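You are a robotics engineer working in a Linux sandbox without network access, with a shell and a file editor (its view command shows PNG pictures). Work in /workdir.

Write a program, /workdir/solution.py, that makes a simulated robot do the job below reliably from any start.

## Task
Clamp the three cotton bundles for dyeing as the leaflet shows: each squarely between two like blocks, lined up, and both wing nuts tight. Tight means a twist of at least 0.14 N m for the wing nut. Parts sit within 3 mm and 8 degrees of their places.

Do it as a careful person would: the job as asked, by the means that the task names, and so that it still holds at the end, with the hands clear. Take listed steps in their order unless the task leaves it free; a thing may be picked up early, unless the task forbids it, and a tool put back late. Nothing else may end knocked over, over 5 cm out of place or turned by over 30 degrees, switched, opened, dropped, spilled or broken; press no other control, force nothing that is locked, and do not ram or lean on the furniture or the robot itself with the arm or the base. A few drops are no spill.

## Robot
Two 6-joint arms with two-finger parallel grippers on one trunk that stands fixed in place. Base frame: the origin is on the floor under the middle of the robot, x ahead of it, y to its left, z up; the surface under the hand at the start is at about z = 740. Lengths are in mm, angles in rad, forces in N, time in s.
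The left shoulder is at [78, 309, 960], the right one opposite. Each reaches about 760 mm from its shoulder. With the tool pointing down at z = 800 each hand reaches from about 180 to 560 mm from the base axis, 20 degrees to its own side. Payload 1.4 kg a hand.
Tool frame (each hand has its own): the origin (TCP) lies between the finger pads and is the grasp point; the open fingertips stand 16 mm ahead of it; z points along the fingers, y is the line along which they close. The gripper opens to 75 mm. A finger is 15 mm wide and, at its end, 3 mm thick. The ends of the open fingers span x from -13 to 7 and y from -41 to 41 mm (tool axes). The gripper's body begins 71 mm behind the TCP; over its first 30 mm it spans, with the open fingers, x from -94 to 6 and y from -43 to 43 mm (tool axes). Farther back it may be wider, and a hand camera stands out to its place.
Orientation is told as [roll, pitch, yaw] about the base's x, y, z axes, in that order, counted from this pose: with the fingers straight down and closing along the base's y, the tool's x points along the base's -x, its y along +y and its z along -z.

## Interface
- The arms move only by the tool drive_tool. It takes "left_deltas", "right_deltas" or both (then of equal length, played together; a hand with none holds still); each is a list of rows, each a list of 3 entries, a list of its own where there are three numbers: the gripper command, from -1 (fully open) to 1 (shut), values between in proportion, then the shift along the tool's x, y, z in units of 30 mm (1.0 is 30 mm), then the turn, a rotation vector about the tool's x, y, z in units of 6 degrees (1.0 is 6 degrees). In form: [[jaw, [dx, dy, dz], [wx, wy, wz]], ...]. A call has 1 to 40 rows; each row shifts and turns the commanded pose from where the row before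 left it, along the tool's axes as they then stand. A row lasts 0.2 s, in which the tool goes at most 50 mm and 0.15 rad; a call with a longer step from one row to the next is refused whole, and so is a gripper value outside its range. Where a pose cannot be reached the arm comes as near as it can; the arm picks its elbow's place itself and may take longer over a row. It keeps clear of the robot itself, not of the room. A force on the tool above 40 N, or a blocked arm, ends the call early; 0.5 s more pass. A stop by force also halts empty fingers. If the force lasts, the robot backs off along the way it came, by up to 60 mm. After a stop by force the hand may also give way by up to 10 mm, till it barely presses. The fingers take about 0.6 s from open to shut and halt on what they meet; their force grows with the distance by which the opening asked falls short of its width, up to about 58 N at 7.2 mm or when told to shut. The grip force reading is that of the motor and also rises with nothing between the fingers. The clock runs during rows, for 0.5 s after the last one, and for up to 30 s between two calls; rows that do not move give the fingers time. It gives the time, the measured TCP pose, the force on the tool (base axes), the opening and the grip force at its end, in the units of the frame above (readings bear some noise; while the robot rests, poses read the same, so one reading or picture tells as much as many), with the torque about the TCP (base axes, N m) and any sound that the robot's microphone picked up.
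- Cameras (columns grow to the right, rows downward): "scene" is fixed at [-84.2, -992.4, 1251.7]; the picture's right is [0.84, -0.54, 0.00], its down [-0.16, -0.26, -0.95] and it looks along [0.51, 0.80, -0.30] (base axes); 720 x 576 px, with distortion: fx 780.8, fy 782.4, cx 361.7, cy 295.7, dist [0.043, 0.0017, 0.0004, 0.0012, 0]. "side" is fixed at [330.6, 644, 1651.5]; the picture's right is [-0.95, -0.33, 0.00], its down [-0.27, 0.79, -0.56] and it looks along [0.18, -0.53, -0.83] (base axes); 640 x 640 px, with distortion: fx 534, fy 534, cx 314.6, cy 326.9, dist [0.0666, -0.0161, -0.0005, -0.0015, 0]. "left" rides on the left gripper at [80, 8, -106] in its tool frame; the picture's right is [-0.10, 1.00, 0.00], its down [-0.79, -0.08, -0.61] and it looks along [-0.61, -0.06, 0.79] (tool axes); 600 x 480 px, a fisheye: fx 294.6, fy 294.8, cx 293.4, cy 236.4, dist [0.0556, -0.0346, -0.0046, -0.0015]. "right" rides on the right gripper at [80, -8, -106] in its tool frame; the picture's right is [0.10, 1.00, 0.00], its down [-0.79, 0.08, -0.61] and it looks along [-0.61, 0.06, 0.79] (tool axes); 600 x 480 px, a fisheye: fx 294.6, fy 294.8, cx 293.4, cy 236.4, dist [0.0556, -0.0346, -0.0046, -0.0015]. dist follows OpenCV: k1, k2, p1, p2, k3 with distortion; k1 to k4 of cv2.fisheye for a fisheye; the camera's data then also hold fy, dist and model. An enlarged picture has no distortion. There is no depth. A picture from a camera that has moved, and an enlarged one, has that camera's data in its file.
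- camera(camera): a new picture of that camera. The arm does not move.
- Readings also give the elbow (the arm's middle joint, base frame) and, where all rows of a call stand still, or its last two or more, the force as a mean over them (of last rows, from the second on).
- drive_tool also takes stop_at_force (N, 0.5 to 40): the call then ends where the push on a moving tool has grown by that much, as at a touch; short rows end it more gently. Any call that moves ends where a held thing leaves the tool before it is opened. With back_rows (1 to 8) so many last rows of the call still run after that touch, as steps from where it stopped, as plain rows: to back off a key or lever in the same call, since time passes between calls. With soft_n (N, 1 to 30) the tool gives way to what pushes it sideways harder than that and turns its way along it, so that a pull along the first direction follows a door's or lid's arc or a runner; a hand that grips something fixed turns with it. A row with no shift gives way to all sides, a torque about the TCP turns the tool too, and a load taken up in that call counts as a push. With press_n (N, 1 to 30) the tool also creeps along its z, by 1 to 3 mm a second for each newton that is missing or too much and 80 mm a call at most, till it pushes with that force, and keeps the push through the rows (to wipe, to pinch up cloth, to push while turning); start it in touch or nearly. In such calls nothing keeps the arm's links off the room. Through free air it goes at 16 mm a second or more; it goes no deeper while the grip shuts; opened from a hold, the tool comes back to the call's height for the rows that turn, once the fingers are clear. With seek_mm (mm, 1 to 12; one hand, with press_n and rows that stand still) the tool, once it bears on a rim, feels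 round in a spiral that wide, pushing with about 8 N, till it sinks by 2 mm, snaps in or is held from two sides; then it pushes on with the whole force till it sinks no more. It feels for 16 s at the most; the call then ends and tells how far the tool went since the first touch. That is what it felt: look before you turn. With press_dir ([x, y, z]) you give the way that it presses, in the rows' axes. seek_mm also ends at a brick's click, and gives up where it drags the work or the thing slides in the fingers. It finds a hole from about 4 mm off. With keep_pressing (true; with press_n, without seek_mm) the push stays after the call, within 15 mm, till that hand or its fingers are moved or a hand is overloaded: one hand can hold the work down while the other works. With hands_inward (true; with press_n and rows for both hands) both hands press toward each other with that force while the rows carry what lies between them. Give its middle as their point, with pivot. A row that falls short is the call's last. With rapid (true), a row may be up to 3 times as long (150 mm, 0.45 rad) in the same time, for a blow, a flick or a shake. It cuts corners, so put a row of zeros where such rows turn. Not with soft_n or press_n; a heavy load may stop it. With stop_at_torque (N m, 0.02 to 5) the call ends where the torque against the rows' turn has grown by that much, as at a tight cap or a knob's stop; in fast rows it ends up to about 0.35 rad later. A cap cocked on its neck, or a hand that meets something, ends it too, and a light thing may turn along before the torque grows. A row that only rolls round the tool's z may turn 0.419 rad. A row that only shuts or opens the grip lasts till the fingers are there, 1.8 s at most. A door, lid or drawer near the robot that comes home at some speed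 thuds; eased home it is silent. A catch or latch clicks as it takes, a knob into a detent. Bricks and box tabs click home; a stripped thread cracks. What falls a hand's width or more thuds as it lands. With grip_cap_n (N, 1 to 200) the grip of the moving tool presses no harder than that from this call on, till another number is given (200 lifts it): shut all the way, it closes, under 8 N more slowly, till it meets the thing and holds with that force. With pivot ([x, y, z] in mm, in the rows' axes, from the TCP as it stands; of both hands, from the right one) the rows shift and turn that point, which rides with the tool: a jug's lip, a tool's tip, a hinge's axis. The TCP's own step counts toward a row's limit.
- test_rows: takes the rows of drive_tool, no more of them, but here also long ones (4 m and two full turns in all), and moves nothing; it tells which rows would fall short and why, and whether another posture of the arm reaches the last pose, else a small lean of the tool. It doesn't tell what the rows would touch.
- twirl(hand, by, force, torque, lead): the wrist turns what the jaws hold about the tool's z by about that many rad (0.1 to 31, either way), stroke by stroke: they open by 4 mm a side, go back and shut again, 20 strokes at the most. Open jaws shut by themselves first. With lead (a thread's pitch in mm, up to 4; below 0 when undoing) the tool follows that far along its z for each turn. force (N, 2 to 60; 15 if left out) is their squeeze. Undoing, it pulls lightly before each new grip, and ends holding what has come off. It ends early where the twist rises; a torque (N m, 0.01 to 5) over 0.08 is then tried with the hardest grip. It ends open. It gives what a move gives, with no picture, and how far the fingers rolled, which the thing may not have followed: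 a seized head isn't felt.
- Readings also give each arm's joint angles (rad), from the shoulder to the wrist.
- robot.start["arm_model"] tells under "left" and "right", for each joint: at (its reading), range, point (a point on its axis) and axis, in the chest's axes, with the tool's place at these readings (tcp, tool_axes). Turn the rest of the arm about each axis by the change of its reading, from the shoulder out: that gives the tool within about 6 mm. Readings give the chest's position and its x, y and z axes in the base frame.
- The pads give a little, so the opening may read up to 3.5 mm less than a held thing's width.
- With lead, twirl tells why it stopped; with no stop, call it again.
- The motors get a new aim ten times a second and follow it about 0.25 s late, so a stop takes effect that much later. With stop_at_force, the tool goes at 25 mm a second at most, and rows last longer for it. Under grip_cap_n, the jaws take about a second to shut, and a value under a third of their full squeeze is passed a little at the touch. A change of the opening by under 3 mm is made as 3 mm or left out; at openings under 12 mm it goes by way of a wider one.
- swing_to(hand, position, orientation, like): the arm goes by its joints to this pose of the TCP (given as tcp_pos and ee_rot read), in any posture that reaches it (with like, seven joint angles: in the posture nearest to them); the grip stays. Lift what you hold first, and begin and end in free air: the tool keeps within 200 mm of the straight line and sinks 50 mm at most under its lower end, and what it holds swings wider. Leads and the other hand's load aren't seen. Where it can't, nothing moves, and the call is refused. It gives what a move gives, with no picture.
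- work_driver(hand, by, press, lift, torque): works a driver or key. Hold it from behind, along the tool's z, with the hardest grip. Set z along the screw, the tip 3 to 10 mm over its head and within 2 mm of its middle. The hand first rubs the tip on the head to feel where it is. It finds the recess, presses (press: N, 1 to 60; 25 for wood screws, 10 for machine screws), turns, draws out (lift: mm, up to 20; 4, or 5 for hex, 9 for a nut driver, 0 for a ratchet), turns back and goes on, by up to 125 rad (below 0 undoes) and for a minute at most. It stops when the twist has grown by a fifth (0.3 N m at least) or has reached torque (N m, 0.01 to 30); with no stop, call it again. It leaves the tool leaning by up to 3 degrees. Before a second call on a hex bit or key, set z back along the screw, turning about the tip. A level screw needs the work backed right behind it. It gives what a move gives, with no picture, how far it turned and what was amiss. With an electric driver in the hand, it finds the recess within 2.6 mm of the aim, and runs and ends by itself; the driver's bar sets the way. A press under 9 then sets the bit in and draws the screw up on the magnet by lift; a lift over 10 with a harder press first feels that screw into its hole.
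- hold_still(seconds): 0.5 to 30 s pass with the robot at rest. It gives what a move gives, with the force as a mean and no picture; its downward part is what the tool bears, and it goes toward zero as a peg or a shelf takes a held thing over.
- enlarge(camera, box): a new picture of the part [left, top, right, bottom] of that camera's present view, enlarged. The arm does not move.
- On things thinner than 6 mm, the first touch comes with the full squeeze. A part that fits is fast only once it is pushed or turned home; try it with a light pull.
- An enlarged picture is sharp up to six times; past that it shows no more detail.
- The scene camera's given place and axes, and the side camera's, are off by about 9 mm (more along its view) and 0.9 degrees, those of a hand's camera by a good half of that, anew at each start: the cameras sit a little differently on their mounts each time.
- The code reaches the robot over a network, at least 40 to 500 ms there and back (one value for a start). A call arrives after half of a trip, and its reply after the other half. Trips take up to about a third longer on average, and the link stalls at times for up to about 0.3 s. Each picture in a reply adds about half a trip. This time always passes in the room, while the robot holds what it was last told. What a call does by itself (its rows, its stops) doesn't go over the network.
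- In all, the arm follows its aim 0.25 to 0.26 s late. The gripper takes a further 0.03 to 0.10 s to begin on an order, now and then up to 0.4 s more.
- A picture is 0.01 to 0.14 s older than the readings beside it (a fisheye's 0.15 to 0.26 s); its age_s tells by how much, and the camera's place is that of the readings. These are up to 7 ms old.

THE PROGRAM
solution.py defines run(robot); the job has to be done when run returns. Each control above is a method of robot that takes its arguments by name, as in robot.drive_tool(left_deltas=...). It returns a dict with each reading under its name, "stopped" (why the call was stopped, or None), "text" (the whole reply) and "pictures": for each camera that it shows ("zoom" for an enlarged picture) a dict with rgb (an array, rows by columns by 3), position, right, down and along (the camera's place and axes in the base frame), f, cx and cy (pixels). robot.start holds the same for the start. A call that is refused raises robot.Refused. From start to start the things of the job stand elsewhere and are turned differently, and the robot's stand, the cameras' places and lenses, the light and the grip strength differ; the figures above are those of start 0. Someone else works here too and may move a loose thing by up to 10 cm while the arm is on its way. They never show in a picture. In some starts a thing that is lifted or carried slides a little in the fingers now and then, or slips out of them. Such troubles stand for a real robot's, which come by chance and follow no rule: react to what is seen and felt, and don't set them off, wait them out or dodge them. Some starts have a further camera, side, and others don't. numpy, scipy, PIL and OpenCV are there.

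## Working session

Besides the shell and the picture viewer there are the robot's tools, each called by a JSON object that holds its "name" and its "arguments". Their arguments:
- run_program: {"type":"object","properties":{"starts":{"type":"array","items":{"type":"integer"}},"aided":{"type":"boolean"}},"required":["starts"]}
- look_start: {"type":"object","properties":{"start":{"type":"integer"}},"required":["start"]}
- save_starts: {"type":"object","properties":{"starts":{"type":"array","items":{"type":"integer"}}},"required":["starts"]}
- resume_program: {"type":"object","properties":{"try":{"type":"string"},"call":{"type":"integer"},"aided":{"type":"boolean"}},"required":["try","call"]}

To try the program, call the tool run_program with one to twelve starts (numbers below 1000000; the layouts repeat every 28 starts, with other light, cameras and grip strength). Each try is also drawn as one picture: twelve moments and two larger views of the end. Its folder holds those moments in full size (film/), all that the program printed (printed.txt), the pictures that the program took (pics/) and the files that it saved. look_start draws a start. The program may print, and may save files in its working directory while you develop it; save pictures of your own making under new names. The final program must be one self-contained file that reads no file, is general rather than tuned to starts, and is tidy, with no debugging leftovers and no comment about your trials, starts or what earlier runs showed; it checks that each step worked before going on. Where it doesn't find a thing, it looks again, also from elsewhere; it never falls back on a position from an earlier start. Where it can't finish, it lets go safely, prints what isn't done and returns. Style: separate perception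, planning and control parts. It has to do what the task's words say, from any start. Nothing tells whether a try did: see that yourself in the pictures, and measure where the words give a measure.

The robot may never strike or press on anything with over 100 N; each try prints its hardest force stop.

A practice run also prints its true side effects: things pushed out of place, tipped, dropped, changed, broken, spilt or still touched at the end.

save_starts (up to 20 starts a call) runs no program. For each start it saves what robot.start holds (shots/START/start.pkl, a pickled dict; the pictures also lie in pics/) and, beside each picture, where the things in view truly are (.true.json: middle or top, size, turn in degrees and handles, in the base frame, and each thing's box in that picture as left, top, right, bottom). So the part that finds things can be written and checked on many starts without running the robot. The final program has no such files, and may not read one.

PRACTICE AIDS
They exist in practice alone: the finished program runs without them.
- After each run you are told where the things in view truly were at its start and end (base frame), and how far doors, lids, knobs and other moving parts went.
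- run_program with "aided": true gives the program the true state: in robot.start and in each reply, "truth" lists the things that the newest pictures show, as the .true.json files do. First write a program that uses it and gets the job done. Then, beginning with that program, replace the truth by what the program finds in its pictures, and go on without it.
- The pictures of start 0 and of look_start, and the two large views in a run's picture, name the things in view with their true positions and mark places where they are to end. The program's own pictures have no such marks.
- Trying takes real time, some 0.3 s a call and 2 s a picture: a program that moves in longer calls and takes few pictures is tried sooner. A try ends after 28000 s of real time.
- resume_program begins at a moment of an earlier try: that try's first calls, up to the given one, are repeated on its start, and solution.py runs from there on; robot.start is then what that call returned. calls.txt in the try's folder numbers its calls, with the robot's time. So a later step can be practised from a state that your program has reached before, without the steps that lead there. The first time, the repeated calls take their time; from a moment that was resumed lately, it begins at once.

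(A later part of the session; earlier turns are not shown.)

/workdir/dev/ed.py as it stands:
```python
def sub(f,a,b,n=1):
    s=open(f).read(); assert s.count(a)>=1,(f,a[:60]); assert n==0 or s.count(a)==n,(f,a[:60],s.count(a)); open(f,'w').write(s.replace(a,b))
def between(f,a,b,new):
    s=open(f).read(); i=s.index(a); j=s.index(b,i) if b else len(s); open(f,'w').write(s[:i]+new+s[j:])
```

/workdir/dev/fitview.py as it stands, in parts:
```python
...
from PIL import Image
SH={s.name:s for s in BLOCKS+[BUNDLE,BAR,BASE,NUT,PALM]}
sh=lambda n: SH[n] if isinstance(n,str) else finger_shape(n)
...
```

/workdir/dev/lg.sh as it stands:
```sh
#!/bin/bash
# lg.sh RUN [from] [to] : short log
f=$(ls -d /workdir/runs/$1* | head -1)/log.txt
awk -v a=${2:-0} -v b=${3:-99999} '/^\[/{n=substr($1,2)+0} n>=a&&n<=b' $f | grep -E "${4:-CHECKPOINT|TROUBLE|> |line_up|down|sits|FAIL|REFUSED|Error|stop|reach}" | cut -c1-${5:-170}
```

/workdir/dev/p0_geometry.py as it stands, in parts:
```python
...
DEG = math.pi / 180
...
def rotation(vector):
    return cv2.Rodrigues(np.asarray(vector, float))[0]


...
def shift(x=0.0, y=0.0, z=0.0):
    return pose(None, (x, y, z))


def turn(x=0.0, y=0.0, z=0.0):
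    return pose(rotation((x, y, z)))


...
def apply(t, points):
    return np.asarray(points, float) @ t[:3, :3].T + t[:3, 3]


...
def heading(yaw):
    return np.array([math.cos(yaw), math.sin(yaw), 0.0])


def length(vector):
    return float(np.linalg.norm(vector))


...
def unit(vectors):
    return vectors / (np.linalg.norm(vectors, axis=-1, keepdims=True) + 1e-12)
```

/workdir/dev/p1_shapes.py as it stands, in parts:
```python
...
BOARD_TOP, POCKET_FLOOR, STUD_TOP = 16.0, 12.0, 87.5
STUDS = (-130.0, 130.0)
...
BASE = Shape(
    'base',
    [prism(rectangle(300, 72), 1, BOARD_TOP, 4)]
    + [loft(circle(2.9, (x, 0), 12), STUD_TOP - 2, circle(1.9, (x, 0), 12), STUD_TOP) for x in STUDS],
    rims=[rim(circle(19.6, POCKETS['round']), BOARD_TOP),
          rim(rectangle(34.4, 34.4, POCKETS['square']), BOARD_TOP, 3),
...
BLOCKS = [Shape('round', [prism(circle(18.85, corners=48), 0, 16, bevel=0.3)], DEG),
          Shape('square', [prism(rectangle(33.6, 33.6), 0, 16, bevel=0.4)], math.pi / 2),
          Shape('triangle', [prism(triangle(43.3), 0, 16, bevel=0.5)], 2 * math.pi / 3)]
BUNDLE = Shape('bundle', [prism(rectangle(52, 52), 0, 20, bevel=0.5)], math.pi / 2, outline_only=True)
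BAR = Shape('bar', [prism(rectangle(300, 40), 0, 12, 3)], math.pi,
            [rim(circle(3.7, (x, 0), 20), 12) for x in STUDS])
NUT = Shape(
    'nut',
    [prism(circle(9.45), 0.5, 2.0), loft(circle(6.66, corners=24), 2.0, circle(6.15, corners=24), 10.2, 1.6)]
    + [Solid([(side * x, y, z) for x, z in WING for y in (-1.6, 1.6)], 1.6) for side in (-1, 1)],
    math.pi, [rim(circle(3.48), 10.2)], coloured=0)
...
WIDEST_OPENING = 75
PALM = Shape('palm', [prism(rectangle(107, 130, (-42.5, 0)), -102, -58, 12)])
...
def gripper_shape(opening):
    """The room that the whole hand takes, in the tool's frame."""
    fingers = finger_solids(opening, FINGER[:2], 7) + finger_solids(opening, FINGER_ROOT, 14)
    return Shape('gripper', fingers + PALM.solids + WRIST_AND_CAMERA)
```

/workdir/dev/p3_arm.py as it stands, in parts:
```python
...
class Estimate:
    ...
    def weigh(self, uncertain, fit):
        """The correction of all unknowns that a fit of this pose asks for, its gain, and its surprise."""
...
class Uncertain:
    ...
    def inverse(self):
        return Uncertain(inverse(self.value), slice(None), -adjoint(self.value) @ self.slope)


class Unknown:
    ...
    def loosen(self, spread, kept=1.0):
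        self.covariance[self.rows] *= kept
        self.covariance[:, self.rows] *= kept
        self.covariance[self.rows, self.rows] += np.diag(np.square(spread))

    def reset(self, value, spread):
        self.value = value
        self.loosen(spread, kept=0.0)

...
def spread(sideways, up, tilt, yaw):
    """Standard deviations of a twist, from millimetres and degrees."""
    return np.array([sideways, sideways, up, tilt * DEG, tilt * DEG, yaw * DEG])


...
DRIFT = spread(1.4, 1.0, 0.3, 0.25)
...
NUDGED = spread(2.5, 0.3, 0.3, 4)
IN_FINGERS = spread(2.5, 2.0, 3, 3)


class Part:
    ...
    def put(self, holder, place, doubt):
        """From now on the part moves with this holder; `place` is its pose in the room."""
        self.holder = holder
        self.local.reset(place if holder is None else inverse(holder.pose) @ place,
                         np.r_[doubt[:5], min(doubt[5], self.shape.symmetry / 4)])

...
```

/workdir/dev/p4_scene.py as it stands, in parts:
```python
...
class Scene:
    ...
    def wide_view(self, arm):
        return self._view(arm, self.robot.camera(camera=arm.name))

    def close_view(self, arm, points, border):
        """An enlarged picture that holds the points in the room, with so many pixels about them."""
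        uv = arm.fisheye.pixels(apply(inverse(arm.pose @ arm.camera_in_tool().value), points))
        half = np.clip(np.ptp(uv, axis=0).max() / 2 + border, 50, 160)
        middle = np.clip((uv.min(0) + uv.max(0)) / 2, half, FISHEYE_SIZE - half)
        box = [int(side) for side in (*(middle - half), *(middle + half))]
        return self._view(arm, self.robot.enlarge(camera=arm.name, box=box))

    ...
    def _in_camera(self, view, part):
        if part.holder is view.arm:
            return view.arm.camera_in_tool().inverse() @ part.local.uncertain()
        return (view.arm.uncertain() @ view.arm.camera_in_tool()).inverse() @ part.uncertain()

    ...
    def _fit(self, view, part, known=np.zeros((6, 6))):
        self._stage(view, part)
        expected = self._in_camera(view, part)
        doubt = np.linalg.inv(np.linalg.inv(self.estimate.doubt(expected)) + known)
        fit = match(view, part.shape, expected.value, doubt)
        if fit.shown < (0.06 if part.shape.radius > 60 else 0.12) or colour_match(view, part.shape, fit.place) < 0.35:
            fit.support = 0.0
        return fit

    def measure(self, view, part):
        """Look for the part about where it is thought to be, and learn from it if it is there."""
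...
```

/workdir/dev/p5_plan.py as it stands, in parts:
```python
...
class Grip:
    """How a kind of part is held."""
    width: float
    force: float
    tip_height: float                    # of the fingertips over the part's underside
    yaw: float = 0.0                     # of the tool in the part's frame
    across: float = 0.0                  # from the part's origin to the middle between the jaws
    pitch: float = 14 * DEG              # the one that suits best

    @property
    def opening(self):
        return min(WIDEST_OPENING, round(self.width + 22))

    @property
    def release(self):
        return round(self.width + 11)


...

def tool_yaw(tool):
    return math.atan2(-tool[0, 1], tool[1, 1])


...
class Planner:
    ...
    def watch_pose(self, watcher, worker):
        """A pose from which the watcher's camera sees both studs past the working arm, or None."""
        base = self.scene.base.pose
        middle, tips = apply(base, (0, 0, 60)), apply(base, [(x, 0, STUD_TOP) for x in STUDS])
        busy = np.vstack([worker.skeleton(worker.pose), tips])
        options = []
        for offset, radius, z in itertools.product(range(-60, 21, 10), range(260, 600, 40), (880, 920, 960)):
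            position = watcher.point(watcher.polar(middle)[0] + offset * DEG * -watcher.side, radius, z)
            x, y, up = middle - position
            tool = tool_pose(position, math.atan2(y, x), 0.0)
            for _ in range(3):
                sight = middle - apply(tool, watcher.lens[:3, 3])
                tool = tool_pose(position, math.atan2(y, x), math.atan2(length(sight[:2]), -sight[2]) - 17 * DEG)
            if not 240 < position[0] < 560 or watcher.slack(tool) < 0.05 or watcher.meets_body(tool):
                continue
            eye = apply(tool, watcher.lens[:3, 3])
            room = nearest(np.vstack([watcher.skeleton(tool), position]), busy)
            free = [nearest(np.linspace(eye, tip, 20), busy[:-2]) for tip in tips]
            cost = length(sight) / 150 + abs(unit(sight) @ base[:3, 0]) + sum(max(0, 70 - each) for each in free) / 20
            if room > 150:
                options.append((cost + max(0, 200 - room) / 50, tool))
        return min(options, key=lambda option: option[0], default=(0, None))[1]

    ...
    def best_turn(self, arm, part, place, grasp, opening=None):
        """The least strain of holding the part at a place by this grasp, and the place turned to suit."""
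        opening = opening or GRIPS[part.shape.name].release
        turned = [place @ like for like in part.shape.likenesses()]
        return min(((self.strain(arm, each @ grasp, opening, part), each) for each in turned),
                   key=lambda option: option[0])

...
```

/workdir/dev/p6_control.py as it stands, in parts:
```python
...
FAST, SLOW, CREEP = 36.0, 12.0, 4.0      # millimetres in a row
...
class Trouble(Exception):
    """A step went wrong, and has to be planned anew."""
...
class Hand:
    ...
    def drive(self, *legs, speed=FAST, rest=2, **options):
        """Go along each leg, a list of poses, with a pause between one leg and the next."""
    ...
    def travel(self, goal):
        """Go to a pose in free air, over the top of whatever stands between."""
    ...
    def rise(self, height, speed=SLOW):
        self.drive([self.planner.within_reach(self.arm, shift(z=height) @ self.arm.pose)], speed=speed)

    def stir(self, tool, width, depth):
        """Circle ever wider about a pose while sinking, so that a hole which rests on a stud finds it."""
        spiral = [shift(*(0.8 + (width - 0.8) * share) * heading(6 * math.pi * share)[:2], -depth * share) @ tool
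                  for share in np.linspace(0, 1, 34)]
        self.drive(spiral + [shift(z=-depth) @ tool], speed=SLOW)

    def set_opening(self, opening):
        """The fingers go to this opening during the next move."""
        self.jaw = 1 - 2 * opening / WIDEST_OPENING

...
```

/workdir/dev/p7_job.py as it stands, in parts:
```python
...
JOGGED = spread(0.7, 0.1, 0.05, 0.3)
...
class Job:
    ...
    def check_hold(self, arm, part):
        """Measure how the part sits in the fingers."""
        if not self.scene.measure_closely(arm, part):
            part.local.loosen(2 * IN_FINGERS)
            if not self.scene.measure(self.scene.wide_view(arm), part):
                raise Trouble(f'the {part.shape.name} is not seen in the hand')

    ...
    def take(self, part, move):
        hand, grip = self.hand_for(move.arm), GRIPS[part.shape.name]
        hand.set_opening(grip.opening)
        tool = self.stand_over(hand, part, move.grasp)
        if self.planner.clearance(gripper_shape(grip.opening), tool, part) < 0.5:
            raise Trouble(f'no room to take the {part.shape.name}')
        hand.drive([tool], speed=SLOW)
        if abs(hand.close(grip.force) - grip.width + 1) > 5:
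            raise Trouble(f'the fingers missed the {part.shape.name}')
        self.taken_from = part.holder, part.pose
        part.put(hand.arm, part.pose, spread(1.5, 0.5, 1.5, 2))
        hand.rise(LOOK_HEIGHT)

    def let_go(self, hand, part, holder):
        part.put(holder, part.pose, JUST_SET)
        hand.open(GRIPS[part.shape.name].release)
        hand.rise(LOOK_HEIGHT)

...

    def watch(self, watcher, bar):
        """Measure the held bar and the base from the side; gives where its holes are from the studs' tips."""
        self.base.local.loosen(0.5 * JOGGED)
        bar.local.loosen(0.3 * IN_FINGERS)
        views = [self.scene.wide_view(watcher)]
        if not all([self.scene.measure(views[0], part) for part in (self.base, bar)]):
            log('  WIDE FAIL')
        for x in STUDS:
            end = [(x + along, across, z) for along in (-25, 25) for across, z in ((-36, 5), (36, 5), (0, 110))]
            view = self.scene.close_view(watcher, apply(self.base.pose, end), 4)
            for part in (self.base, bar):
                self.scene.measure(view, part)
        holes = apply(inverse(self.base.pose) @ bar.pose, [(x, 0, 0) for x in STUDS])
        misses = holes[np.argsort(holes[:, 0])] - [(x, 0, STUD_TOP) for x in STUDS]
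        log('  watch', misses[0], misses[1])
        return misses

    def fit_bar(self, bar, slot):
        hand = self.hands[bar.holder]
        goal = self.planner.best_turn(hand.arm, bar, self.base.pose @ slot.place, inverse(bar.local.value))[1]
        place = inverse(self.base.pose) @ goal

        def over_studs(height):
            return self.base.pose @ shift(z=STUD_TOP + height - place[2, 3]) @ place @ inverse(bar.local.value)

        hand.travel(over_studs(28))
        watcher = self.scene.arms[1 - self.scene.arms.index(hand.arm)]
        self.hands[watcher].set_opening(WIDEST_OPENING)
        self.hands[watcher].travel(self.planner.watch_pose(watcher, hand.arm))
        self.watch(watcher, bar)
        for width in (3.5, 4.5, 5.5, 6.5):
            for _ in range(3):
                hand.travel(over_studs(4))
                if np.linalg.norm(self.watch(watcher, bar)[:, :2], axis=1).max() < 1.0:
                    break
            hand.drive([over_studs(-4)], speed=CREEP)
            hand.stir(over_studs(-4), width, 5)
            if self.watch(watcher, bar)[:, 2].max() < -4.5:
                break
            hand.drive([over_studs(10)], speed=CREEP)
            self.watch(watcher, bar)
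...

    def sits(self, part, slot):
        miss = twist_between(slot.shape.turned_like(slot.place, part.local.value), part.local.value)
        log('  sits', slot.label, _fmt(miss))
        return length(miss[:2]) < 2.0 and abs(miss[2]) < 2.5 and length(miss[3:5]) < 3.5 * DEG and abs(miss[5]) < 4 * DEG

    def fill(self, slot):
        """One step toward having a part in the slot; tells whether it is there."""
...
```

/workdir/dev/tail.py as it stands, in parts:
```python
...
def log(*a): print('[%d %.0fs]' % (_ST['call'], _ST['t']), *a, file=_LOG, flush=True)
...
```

```bash
cd /workdir/dev && ./lg.sh 019_start9 256 340 'watch|drive|FAIL|TROUBLE|sits|Error' 170 | head -70
```

```text
[257 410s] drive_tool left 20  [570.4, 183.7, 808.0] F [-2.7, 1.02, 0.44] T [0.01, 0.04, -0.04] w 61.5 0.0 
[259 414s] drive_tool left 7  [569.7, 181.9, 759.5] F [-0.44, 0.64, 2.15] T [-0.04, 0.08, -0.03] w 61.5 0.2 
[260 416s] drive_tool left 6 {'grip_cap_n': 55} [568.5, 181.5, 759.0] F [-1.51, 0.62, 1.79] T [-0.06, -0.04, 0.0] w 39.4 50.8 
[261 417s] drive_tool left 6  [568.7, 182.2, 801.0] F [0.4, 0.03, -1.96] T [0.0, -0.04, 0.04] w 39.4 51.2 
[263 424s] drive_tool left 30  [380.2, 196.4, 874.2] F [-0.57, 0.33, -0.08] T [-0.02, 0.04, -0.03] w 39.4 50.5 
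[264 433s] drive_tool right 38  [458.8, -8.2, 882.7] F [-0.32, 0.23, 0.92] T [-0.03, 0.01, 0.0] w 74.8 0.1 
[267 433s]   watch [ 0.1 -5.7 27.3] [-0.   1.2 30.5]
[268 436s] drive_tool left 5  [379.9, 198.6, 849.1] F [-0.68, 0.62, -0.18] T [0.0, 0.0, -0.01] w 39.4 50.9 
[271 436s]   watch [10.6  3.9  3.5] [10.5  7.3  1.9]
[272 440s] drive_tool left 9  [377.9, 185.5, 849.5] F [-0.17, 0.23, -0.41] T [0.03, -0.02, -0.03] w 39.4 50.6 
[275 440s]   watch [-9.8  1.8  4. ] [-9.9 -7.3  4.4]
[276 444s] drive_tool left 5  [381.4, 196.3, 849.2] F [-0.35, 0.32, -0.25] T [0.0, -0.01, 0.0] w 39.4 51.0 
[279 444s]   watch [7.  1.7 3. ] [6.9 4.4 2.2]
[280 447s] drive_tool left 5  [380.5, 187.0, 844.9] F [-0.91, 1.89, 4.08] T [-0.11, 0.11, 0.02] w 39.4 51.5 
[281 455s] drive_tool left 37  [381.1, 188.7, 843.5] F [1.35, -1.38, 19.4] T [0.04, 0.07, -0.02] w 39.4 51.0 
[284 455s]   watch [-6.6  0.4  0.8] [-6.7 -6.5  0.1]
[285 459s] drive_tool left 6  [381.6, 194.4, 845.4] F [1.55, -1.77, 1.43] T [0.04, -0.04, -0.09] w 39.4 51.0 
[288 459s]   watch [ 5.1  0.4 -0.6] [ 5.1  4.1 -2.3]
[289 462s] drive_tool left 5  [382.2, 189.5, 851.5] F [-0.26, 0.3, -0.02] T [0.01, 0.03, 0.01] w 39.4 50.8 
[291 462s]   measure #42 bar 9 FAIL sup 0.45 shown 0.35 d 342 (1.9 -0.1 2.7|-1.3 -2.0 -2.3) 
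[292 462s]   watch [-2.7 -4.8  1.9] [-2.7 -3.3  3.9]
[293 466s] drive_tool left 5  [381.8, 192.4, 851.7] F [-1.25, 0.64, -0.57] T [0.0, 0.06, -0.01] w 39.4 51.0 
[296 466s]   watch [ 0.7  8.2 -0.4] [ 0.5 -1.2  1.1]
[297 469s] drive_tool left 5  [387.9, 187.8, 854.1] F [-0.13, 0.05, -0.63] T [0.0, 0.03, 0.0] w 39.4 51.0 
[300 469s]   watch [ 2.1  4.2 -0.1] [ 2.  -1.3  0.5]
[301 472s] drive_tool left 4  [389.7, 184.0, 849.2] F [-2.26, 0.9, -0.68] T [-0.01, 0.0, -0.03] w 39.4 50.8 
[302 480s] drive_tool left 37  [392.0, 183.8, 843.2] F [2.09, -1.27, 0.41] T [0.05, -0.11, -0.06] w 39.4 50.6 
[305 480s]   measure #62 bar 9 FAIL sup 0.43 shown 0.37 d 352 (-0.1 -2.0 0.0|-1.0 -0.0 -0.1) 
[305 480s]   watch [  1.9   4.7 -18.7] [  1.7  -4.8 -12.3]
[306 483s] drive_tool left 6  [394.2, 183.8, 838.9] F [1.4, -1.1, 6.3] T [0.12, -0.03, 0.04] w 39.4 50.8  left hand out of reach, approached as far as the arm can: row 4 
[307 483s]   measure #64 bar 9 FAIL sup 0.44 shown 0.87 d 352 (-1.6 3.5 -6.1|5.6 1.8 -0.3) 
[307 483s]   WIDE FAIL
[309 483s]   measure #68 bar 9 FAIL sup 0.30 shown 0.37 d 350 (-0.0 -1.5 0.2|0.0 0.1 0.4) 
[309 483s]   watch [  5.3  -5.9 -26.4] [  5.1  -5.1 -16.7]
[310 486s] drive_tool left 3  [392.3, 183.0, 835.6] F [0.71, -0.2, 1.54] T [0.01, 0.0, 0.0] w 51.3 0.5 
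[311 488s] drive_tool left 6  [389.1, 183.6, 878.5] F [2.82, -0.88, 0.66] T [0.04, 0.01, 0.01] w 51.3 0.0 
[312 488s]   measure #70 bar 9 FAIL sup 0.32 shown 0.99 d 355 (-4.8 -4.2 -12.8|-8.9 -2.5 -3.9) 
[312 488s]   WIDE FAIL
[313 488s]   measure #72 bar 9 FAIL sup 0.29 shown 0.29 d 351 (-4.2 0.9 -14.2|-8.8 -4.0 -6.1) 
[314 488s]   measure #74 bar 9 FAIL sup 0.12 shown 0.43 d 348 (-0.6 0.8 -0.4|-4.2 -2.9 -3.9) 
[314 488s]   watch [  5.3  -5.9 -26.4] [  5.1  -5.1 -16.7]
[314 488s]   sits bar (-5.2 5.5 1.9|10.4 2.1 -0.0)
[315 499s] drive_tool right 38  [314.7, -410.9, 930.7] F [1.15, -0.28, 0.6] T [0.0, -0.04, 0.04] w 74.8 0.1 
[316 502s] drive_tool left 13  [386.2, 200.5, 868.5] F [0.87, 0.33, 0.3] T [0.0, 0.01, 0.02] w 62.3 0.0 
[318 502s]   measure #76 bar 9 FAIL sup 0.28 shown 0.74 d 186 (-1.1 -0.4 -6.7|17.3 -1.1 0.5) 
[318 502s] TROUBLE in take the bar is not where it was
[318 502s] TROUBLE in fill the bar is not where it was
[319 509s] drive_tool left 20  [373.4, 171.5, 928.4] F [0.67, -0.27, 0.81] T [-0.03, -0.01, -0.01] w 75.1 0.0 
[322 516s] drive_tool left 22  [459.6, 145.8, 803.9] F [-0.06, -0.02, 0.8] T [0.0, 0.01, 0.0] w 62.1 0.1 
[324 518s] drive_tool left 5  [459.4, 142.9, 803.6] F [0.42, -0.33, 0.67] T [-0.02, -0.01, 0.01] w 62.1 0.1 
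[326 521s] drive_tool left 6  [459.7, 141.5, 758.1] F [-0.64, 0.21, 3.47] T [0.06, 0.1, 0.03] w 62.1 0.2 
[327 523s] drive_tool left 6 {'grip_cap_n': 55} [456.7, 144.0, 757.5] F [0.45, -0.42, 3.77] T [0.03, 0.13, 0.02] w 39.4 50.9 
[328 525s] drive_tool left 6  [458.3, 143.2, 801.0] F [0.36, -0.14, -2.29] T [0.01, -0.02, 0.0] w 39.4 51.5 
[330 533s] drive_tool left 36  [381.3, 196.6, 873.3] F [0.39, 0.28, -0.11] T [0.01, -0.03, -0.02] w 39.4 50.8 
[331 542s] drive_tool right 38  [458.9, -3.9, 919.4] F [3.35, 0.85, -0.11] T [0.03, -0.04, 0.02] w 74.8 0.0 
[334 542s]   watch [-4.3 -2.6 30.7] [-4.3  0.1 32.5]
[335 545s] drive_tool left 5  [382.4, 201.6, 846.1] F [-0.04, 0.22, 0.1] T [0.01, 0.01, -0.03] w 39.4 51.1 
[338 545s]   watch [5.8 4.9 1.8] [5.8 5.8 3.7]
[339 548s] drive_tool left 5  [383.9, 192.0, 846.9] F [0.11, -0.08, -0.92] T [-0.01, 0.01, 0.02] w 39.4 50.6 
```

```bash
cd /workdir/dev && export OMP_NUM_THREADS=1 OPENBLAS_NUM_THREADS=1; ./lg.sh 019_start9 262 279 . 215; python fitview.py 019_start9 3 4 5 6 7 8 
```

```text
[262 417s]   measure #2 bar 9 OK sup 0.96 shown 0.47 d 141 (-0.0 2.5 -0.5|-0.9 -0.4 -0.1) onbase est (99.6 -154.9 41.0 yaw 49.3 tilt 2.9) true (99.3 -154.7 41.0 yaw -130.0 tilt 0.0) 0
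[262 417s] > fit_bar bar9 bar
[263 424s] drive_tool left 30  [380.2, 196.4, 874.2] F [-0.57, 0.33, -0.08] T [-0.02, 0.04, -0.03] w 39.4 50.5 
[264 433s] drive_tool right 38  [458.8, -8.2, 882.7] F [-0.32, 0.23, 0.92] T [-0.03, 0.01, 0.0] w 74.8 0.1 
[265 433s]   measure #3 base 10 OK sup 0.75 shown 0.59 d 365 (2.3 3.1 1.8|1.6 -0.2 -0.6) err [ 0.1 -1.6  0.9] 0.2
[265 433s]   measure #4 bar 9 OK sup 0.79 shown 0.93 d 336 (0.7 6.4 -0.2|2.6 0.5 2.9) onbase est (0.5 -1.7 115.7 yaw -178.1 tilt 2.8) true (0.2 1.4 116.0 yaw -0.0 tilt 0.0) 4
[266 433s]   measure #5 base 10 OK sup 0.74 shown 0.26 d 364 (0.7 0.8 0.7|-0.2 -0.0 0.1) err [-0.1 -1.3  1. ] 0.2
[266 433s]   measure #6 bar 9 OK sup 0.85 shown 0.14 d 340 (0.3 0.2 0.9|0.3 -0.1 -0.1) onbase est (-0.3 -2.1 115.8 yaw -178.2 tilt 2.8) true (0.2 1.4 116.0 yaw -0.0 tilt 0.0) 4
[267 433s]   measure #7 base 10 OK sup 0.61 shown 0.23 d 366 (0.6 2.1 -0.1|0.1 -0.2 0.1) err [-0.2 -1.3  1. ] 0.2
[267 433s]   measure #8 bar 9 OK sup 0.96 shown 0.14 d 341 (-0.1 -0.6 0.8|-0.6 0.3 -0.0) onbase est (0.0 -2.2 116.4 yaw -178.5 tilt 2.5) true (0.2 1.4 116.0 yaw -0.0 tilt 0.0) 4
[267 433s]   watch [ 0.1 -5.7 27.3] [-0.   1.2 30.5]
[268 436s] drive_tool left 5  [379.9, 198.6, 849.1] F [-0.68, 0.62, -0.18] T [0.0, 0.0, -0.01] w 39.4 50.9 
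[269 436s]   measure #9 base 10 OK sup 0.74 shown 0.57 d 366 (0.4 0.8 -0.9|0.4 -0.4 -0.9) err [-0.1 -1.5  0.9] -0.0
[269 436s]   measure #10 bar 9 OK sup 0.63 shown 0.94 d 342 (2.1 2.7 1.3|-4.7 -0.0 -0.6) onbase est (-0.8 -3.9 92.8 yaw -179.7 tilt 4.6) true (1.7 2.6 91.0 yaw -1.0 tilt 0.0) 1
[270 436s]   measure #11 base 10 OK sup 0.73 shown 0.23 d 366 (0.4 0.8 -0.1|-0.2 -0.0 0.1) err [-0.2 -1.2  0.9] -0.0
[270 436s]   measure #12 bar 9 OK sup 0.87 shown 0.38 d 348 (-2.6 -6.8 -1.6|4.6 0.1 -0.5) onbase est (1.7 3.9 91.7 yaw 179.6 tilt 0.4) true (1.7 2.6 91.0 yaw -1.0 tilt 0.0) 1
[271 436s]   measure #13 base 10 OK sup 0.62 shown 0.23 d 366 (0.1 0.7 0.2|-0.0 -0.1 0.1) err [-0.5 -1.1  0.9] 0.1
[271 436s]   measure #14 bar 9 OK sup 0.94 shown 0.42 d 351 (-1.1 -1.5 -1.3|4.0 -0.1 -1.4) onbase est (10.5 5.6 90.2 yaw -179.3 tilt 4.7) true (1.7 2.6 91.0 yaw -1.0 tilt 0.0) 1
[271 436s]   watch [10.6  3.9  3.5] [10.5  7.3  1.9]
[272 440s] drive_tool left 9  [377.9, 185.5, 849.5] F [-0.17, 0.23, -0.41] T [0.03, -0.02, -0.03] w 39.4 50.6 
[273 440s]   measure #15 base 10 OK sup 0.73 shown 0.57 d 366 (0.2 -0.5 -0.3|0.4 -0.2 -0.4) err [-0.3 -1.2  0.9] -0.0
[273 440s]   measure #16 bar 9 OK sup 0.58 shown 0.96 d 330 (10.7 12.1 2.2|-7.9 -0.0 0.7) onbase est (-11.6 -11.4 93.0 yaw -179.0 tilt 7.9) true (-8.9 -3.2 91.0 yaw -2.0 tilt 0.0) 3
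[274 440s]   measure #17 base 10 OK sup 0.74 shown 0.22 d 366 (0.1 0.1 0.2|-0.3 0.1 0.2) err [-0.3 -1.   0.9] 0.0
[274 440s]   measure #18 bar 9 OK sup 0.88 shown 0.34 d 338 (-1.9 -8.7 -2.3|3.6 0.6 -2.5) onbase est (-9.9 -1.7 91.7 yaw 178.3 tilt 4.1) true (-8.9 -3.2 91.0 yaw -2.0 tilt 0.0) 3
[275 440s]   measure #19 base 10 OK sup 0.60 shown 0.20 d 367 (0.1 0.7 0.2|-0.0 -0.1 0.1) err [-0.6 -0.8  0.9] 0.1
[275 440s]   measure #20 bar 9 OK sup 0.73 shown 0.41 d 340 (-0.3 -0.4 0.1|0.3 0.0 -0.5) onbase est (-9.8 -2.8 91.7 yaw 178.0 tilt 3.9) true (-8.9 -3.2 91.0 yaw -2.0 tilt 0.0) 3
[275 440s]   watch [-9.8  1.8  4. ] [-9.9 -7.3  4.4]
[276 444s] drive_tool left 5  [381.4, 196.3, 849.2] F [-0.35, 0.32, -0.25] T [0.0, -0.01, 0.0] w 39.4 51.0 
[277 444s]   measure #21 base 10 OK sup 0.69 shown 0.58 d 367 (0.1 0.3 -0.8|0.3 -0.2 -0.6) err [-0.7 -1.   0.9] -0.1
[277 444s]   measure #22 bar 9 OK sup 0.83 shown 0.91 d 345 (-0.2 1.6 -1.9|4.0 -0.0 0.8) onbase est (1.1 -0.6 90.0 yaw -179.5 tilt 3.0) true (1.4 -0.2 91.0 yaw -0.0 tilt 0.0) 1
[278 444s]   measure #23 base 10 OK sup 0.74 shown 0.23 d 367 (0.1 0.1 0.2|-0.2 0.1 0.3) err [-0.8 -0.7  0.9] -0.0
[278 444s]   measure #24 bar 9 OK sup 0.90 shown 0.34 d 345 (0.2 0.6 2.0|-2.5 -0.2 0.0) onbase est (0.7 -0.2 92.2 yaw -179.4 tilt 0.1) true (1.4 -0.2 91.0 yaw -0.0 tilt 0.0) 0
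[279 444s]   measure #25 base 10 OK sup 0.61 shown 0.23 d 367 (0.1 0.5 0.3|-0.0 -0.1 0.1) err [-1.  -0.5  0.9] 0.1
[279 444s]   measure #26 bar 9 OK sup 0.94 shown 0.41 d 349 (-1.6 -2.4 -1.6|4.5 -0.1 -1.2) onbase est (7.0 3.1 90.1 yaw -179.4 tilt 5.2) true (1.4 -0.2 91.0 yaw -0.0 tilt 0.0) 0
[279 444s]   watch [7.  1.7 3. ] [6.9 4.4 2.2]Traceback (most recent call last):
  File "/workdir/dev/fitview.py", line 17, in <module>
    f=F[i]; v=load(run,f); s=sh(f['shape']); place,sup=f['place'],f['support']
              ~~~~^^^^^^^
  File "/workdir/dev/fitview.py", line 12, in load
    v=View(picture(run,f['call'])); v.screens=[(sh(n),p,m) for n,p,m in f['screens']]; return v
                                                ~~^^^
  File "/workdir/dev/fitview.py", line 6, in <lambda>
    sh=lambda n: SH[n] if isinstance(n,str) else finger_shape(n)
                 ~~^^^
KeyError: 'gripper'
```

View /workdir/m.png

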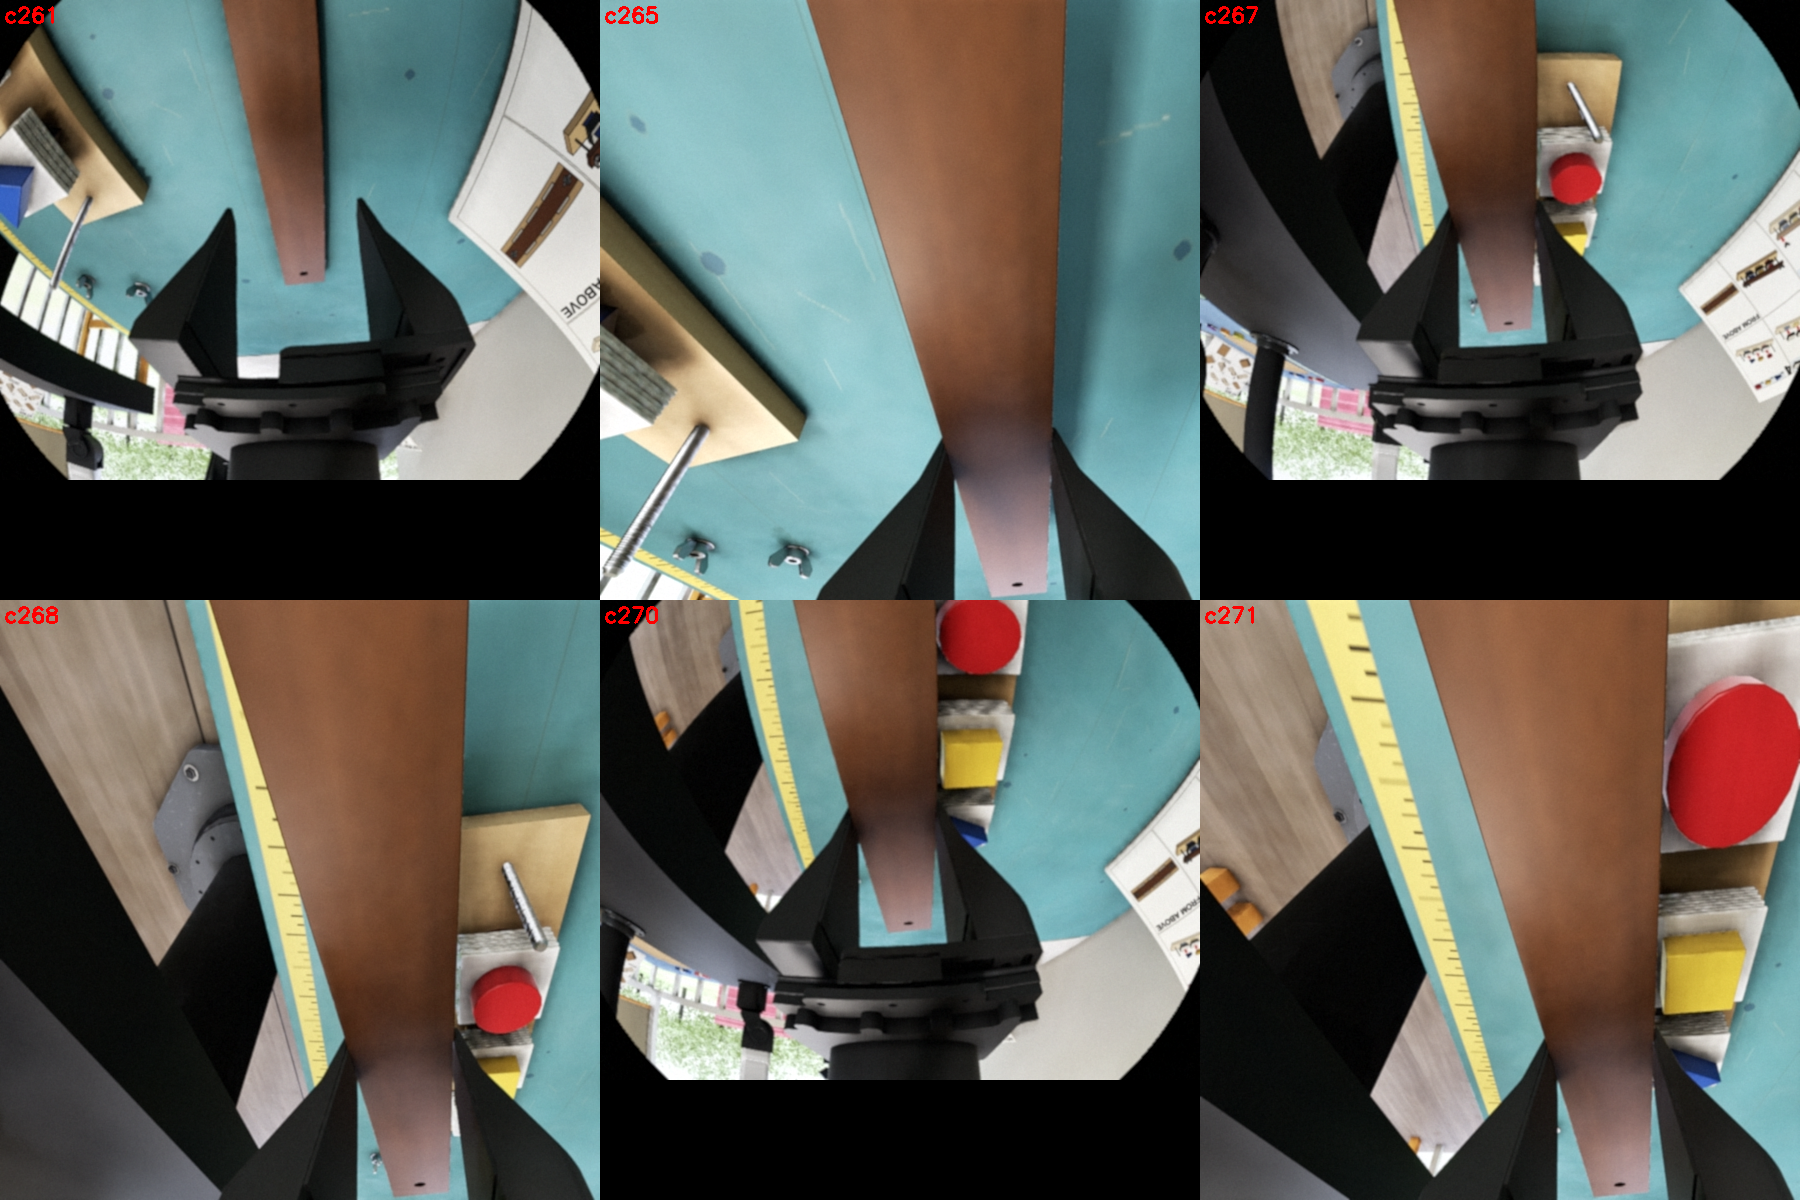

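```bash
cd /workdir/dev && export OMP_NUM_THREADS=1 OPENBLAS_NUM_THREADS=1; python - <<'EOF'
from ed import *
sub('fitview.py',"SH={s.name:s for s in BLOCKS+[BUNDLE,BAR,BASE,NUT,PALM]}","SH={s.name:s for s in BLOCKS+[BUNDLE,BAR,BASE,NUT,PALM,gripper_shape(39)]}")
EOF
python fitview.py 019_start9 10 12 14 9 11 13 full
```

```text
(no output)
```

View /workdir/m.png

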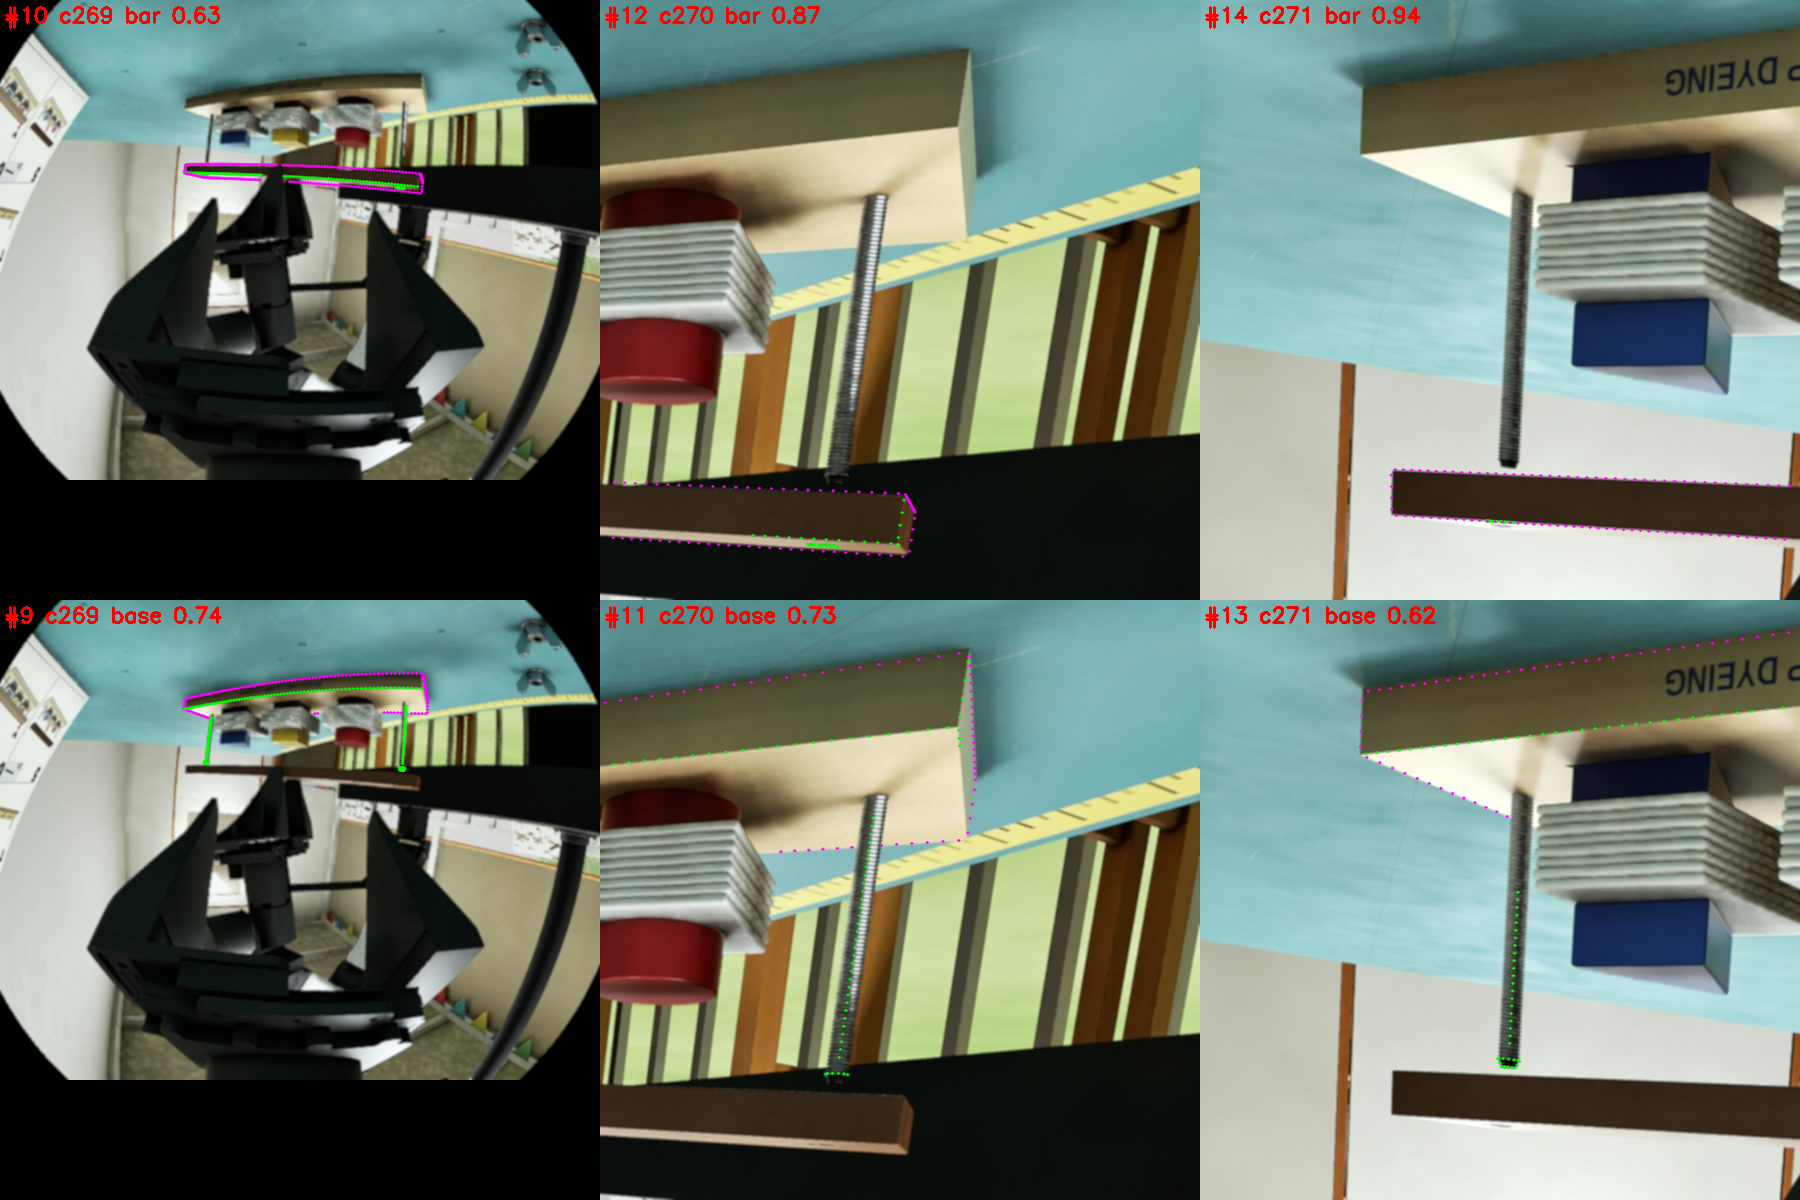

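```bash
cd /workdir/dev && export OMP_NUM_THREADS=1 OPENBLAS_NUM_THREADS=1; python - <<'EOF'
from ed import *
sub('p5_plan.py',"range(260, 600, 40), (880, 920, 960)):","range(260, 600, 40), range(940, 1110, 40)):")
sub('p5_plan.py',"""            cost = length(sight) / 150 + abs(unit(sight) @ base[:3, 0]) + sum(max(0, 70 - each) for each in free) / 20
""","""            cost = (length(sight) / 150 + abs(unit(sight) @ base[:3, 0]) + 10 * max(0, unit(sight)[2] + 0.72)
                    + sum(max(0, 70 - each) for each in free) / 20)
""")
sub('p4_scene.py','''        expected = self._in_camera(view, part)
        if self.estimate.weigh(expected, fit)[2] > 4.5:
            part.local.loosen(3 * (NUDGED if part.holder is None else IN_FINGERS))
        self.estimate.absorb''','''        if self.estimate.weigh(self._in_camera(view, part), fit)[2] > 4.5:
            part.local.loosen(2 * part.play())
            fit = max(self._fit(view, part), fit, key=lambda fit: fit.support)
        self.estimate.absorb''')
sub('p3_arm.py','''IN_FINGERS = spread(2.5, 2.0, 3, 3)
''','''IN_FINGERS = spread(2.5, 2.0, 3, 3)
BAR_IN_FINGERS = np.array([2.5, 0.2, 2.0, 0.3 * DEG, 3 * DEG, 0.15 * DEG])
''')
sub('p3_arm.py','''    @property
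    def pose(self):
        return self.local.value if''','''    def play(self):
        """How the part may shift on its holder."""
        if self.holder is None:
            return NUDGED
        return BAR_IN_FINGERS if self.shape is BAR else IN_FINGERS

    @property
    def pose(self):
        return self.local.value if''')
sub('p7_job.py','''            part.local.loosen(2 * IN_FINGERS)
''','''            part.local.loosen(2 * part.play())
''')
sub('p7_job.py','''        part.put(hand.arm, part.pose, spread(1.5, 0.5, 1.5, 2))
''','''        part.put(hand.arm, part.pose, spread(1.5, 0.5, 1.5, 2))
        if part.shape is BAR:
            part.local.reset(squared_in_jaws(part.local.value), 0.6 * part.play())
''')
sub('p5_plan.py','''def tool_yaw(tool):''','''def squared_in_jaws(held):
    """The pose in the tool's frame that a part takes when the jaws shut on its flat y faces."""
    across = np.array([0.0, math.copysign(1, held[1, 1]), 0.0])
    return pose(rotation(np.cross(held[:3, 1], across)) @ held[:3, :3], held[:3, 3] * (1, 0, 1))


def tool_yaw(tool):''')
between('p7_job.py','    def watch(','    def sits(','''    def watch(self, watcher, bar):
        """Measure the bar and the base from the side; gives where its holes are from the studs' tips."""
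        self.base.local.loosen(0.5 * JOGGED)
        bar.local.loosen(0.3 * bar.play())
        if isinstance(bar.holder, Arm):
            bar.holder.drift.loosen(0.5 * DRIFT)
        view = self.scene.wide_view(watcher)
        if not all([self.scene.measure(view, part) for part in (self.base, bar)]):
            log('  WIDE FAIL')
        for x in STUDS:
            end = [(x + along, across, z) for along in (-25, 25) for across, z in ((-36, 5), (36, 5), (0, 120))]
            view = self.scene.close_view(watcher, apply(self.base.pose, end), 4)
            for part in (self.base, bar):
                self.scene.measure(view, part)
        holes = apply(inverse(self.base.pose) @ bar.pose, [(x, 0, 0) for x in STUDS])
        misses = holes[np.argsort(holes[:, 0])] - [(x, 0, STUD_TOP) for x in STUDS]
        log('  watch', misses[0], misses[1])
        return misses

    def fit_bar(self, bar, slot):
        hand = self.hands[bar.holder]
        goal = self.planner.best_turn(hand.arm, bar, self.base.pose @ slot.place, inverse(bar.local.value))[1]
        turned = pose((inverse(self.base.pose) @ goal)[:3, :3])

        def over_studs(first, second):
            """The tool's pose at which the holes are so high over the studs' tips."""
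            lean = shift(z=STUD_TOP + (first + second) / 2) @ turn(y=(first - second) / (STUDS[1] - STUDS[0]))
            return self.base.pose @ lean @ turned @ inverse(bar.local.value)

        def engage(end, *heights):
            hand.drive([over_studs(*heights)], speed=CREEP)
            for width in (3.0, 4.5, None):
                if self.watch(watcher, bar)[end, 2] < -2.8:
                    return True
                if width:
                    hand.stir(over_studs(*heights), width)
            return False

        hand.travel(over_studs(28, 34))
        watcher = self.scene.arms[1 - self.scene.arms.index(hand.arm)]
        self.hands[watcher].set_opening(WIDEST_OPENING)
        self.hands[watcher].travel(self.planner.watch_pose(watcher, hand.arm))
        for _ in range(4):
            self.watch(watcher, bar)
            for _ in range(3):
                hand.travel(over_studs(4, 10))
                if np.abs((self.watch(watcher, bar) - [(0, 0, 4), (0, 0, 10)]) * (1, 1, 0.5)).max() < 1.0:
                    break
            if engage(0, -5, 3) and engage(1, -7, -5):
                break
            hand.rise(25, CREEP)
        else:
            raise Trouble('the bar does not go over the studs')
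        hand.drive([over_studs(*[slot.place[2, 3] - STUD_TOP - 0.5] * 2)], speed=CREEP)
        self.watch(watcher, bar)
        self.let_go(hand, bar, self.base)
        self.watch(watcher, bar)

''')
between('p6_control.py','    def stir(','    def set_opening','''    def stir(self, tool, width):
        """Circle ever wider about a pose, so that a hole which rests on a stud finds it."""
        self.drive([shift(*(1 + (width - 1) * share) * heading(6 * math.pi * share)) @ tool
                    for share in np.linspace(0, 1, 34)] + [tool], speed=SLOW)

''')
EOF
cat > m_bar.py <<'EOF'
def main(job):
    job.fill(job.slots[9])
EOF
python build.py main=m_bar.py resume=../runs/016_start9/state_0256.pkl
```

```text
1839 lines
```

{"name": "resume_program", "arguments": {"try": "016_start9", "call": 256, "aided": true}}

```text
start 9: the program ran to its end; ended at 451 s after 36 calls; force stops 0; side effects: none; picture: runs/020_start9/film.png
truly, at the start (base frame, mm): dye clamp base middle [384.0, 201.0, 784.0], turned 53.0 degrees; round resist block middle [352.0, 422.0, 748.0], turned -126.0 degrees; round resist block middle [492.0, 451.0, 748.0], turned -138.0 degrees; folded cotton bundle middle [440.0, -50.0, 750.0], turned 139.0 degrees; square resist block middle [336.0, 491.0, 748.0], turned -49.0 degrees; square resist block middle [418.0, 604.0, 748.0], turned 114.0 degrees; folded cotton bundle middle [529.0, -31.0, 750.0], turned 41.0 degrees; triangle resist block middle [258.0, 567.0, 748.0], turned -71.0 degrees; triangle resist block middle [419.0, 416.0, 748.0], turned -177.0 degrees; folded cotton bundle middle [536.0, -197.0, 750.0], turned 27.0 degrees; clamp bar middle [570.0, 184.0, 746.0], turned -78.0 degrees; wing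 nut middle [279.0, -34.0, 750.0], turned -114.0 degrees; wing nut middle [341.0, -63.0, 750.0], turned -85.0 degrees
truly, at the end (base frame, mm): dye clamp base middle [384.0, 200.0, 784.0], turned 52.0 degrees; round resist block middle [337.0, 140.0, 796.0], turned -168.0 degrees; round resist block middle [337.0, 140.0, 760.0], turned 93.0 degrees; folded cotton bundle middle [384.0, 200.0, 778.0], turned 142.0 degrees; square resist block middle [384.0, 200.0, 760.0], turned -129.0 degrees; square resist block middle [383.0, 199.0, 796.0], turned 51.0 degrees; folded cotton bundle middle [429.0, 257.0, 778.0], turned 142.0 degrees; triangle resist block middle [439.0, 260.0, 760.0], turned -68.0 degrees; triangle resist block middle [430.0, 251.0, 796.0], turned 173.0 degrees; folded cotton bundle middle [338.0, 139.0, 778.0], turned 52.0 degrees; clamp bar middle [465.0, 132.0, 746.0], turned 47.0 degrees; wing nut middle [279.0, -34.0, 750.0], turned -114.0 degrees; wing nut middle [341.0, -63.0, 750.0], turned -85.0 degrees; dye clamp leaflet middle [748.0, 100.0, 873.0], turned -88.0 degrees
calls 292 sim 449.4 cpu 9 missing []
```

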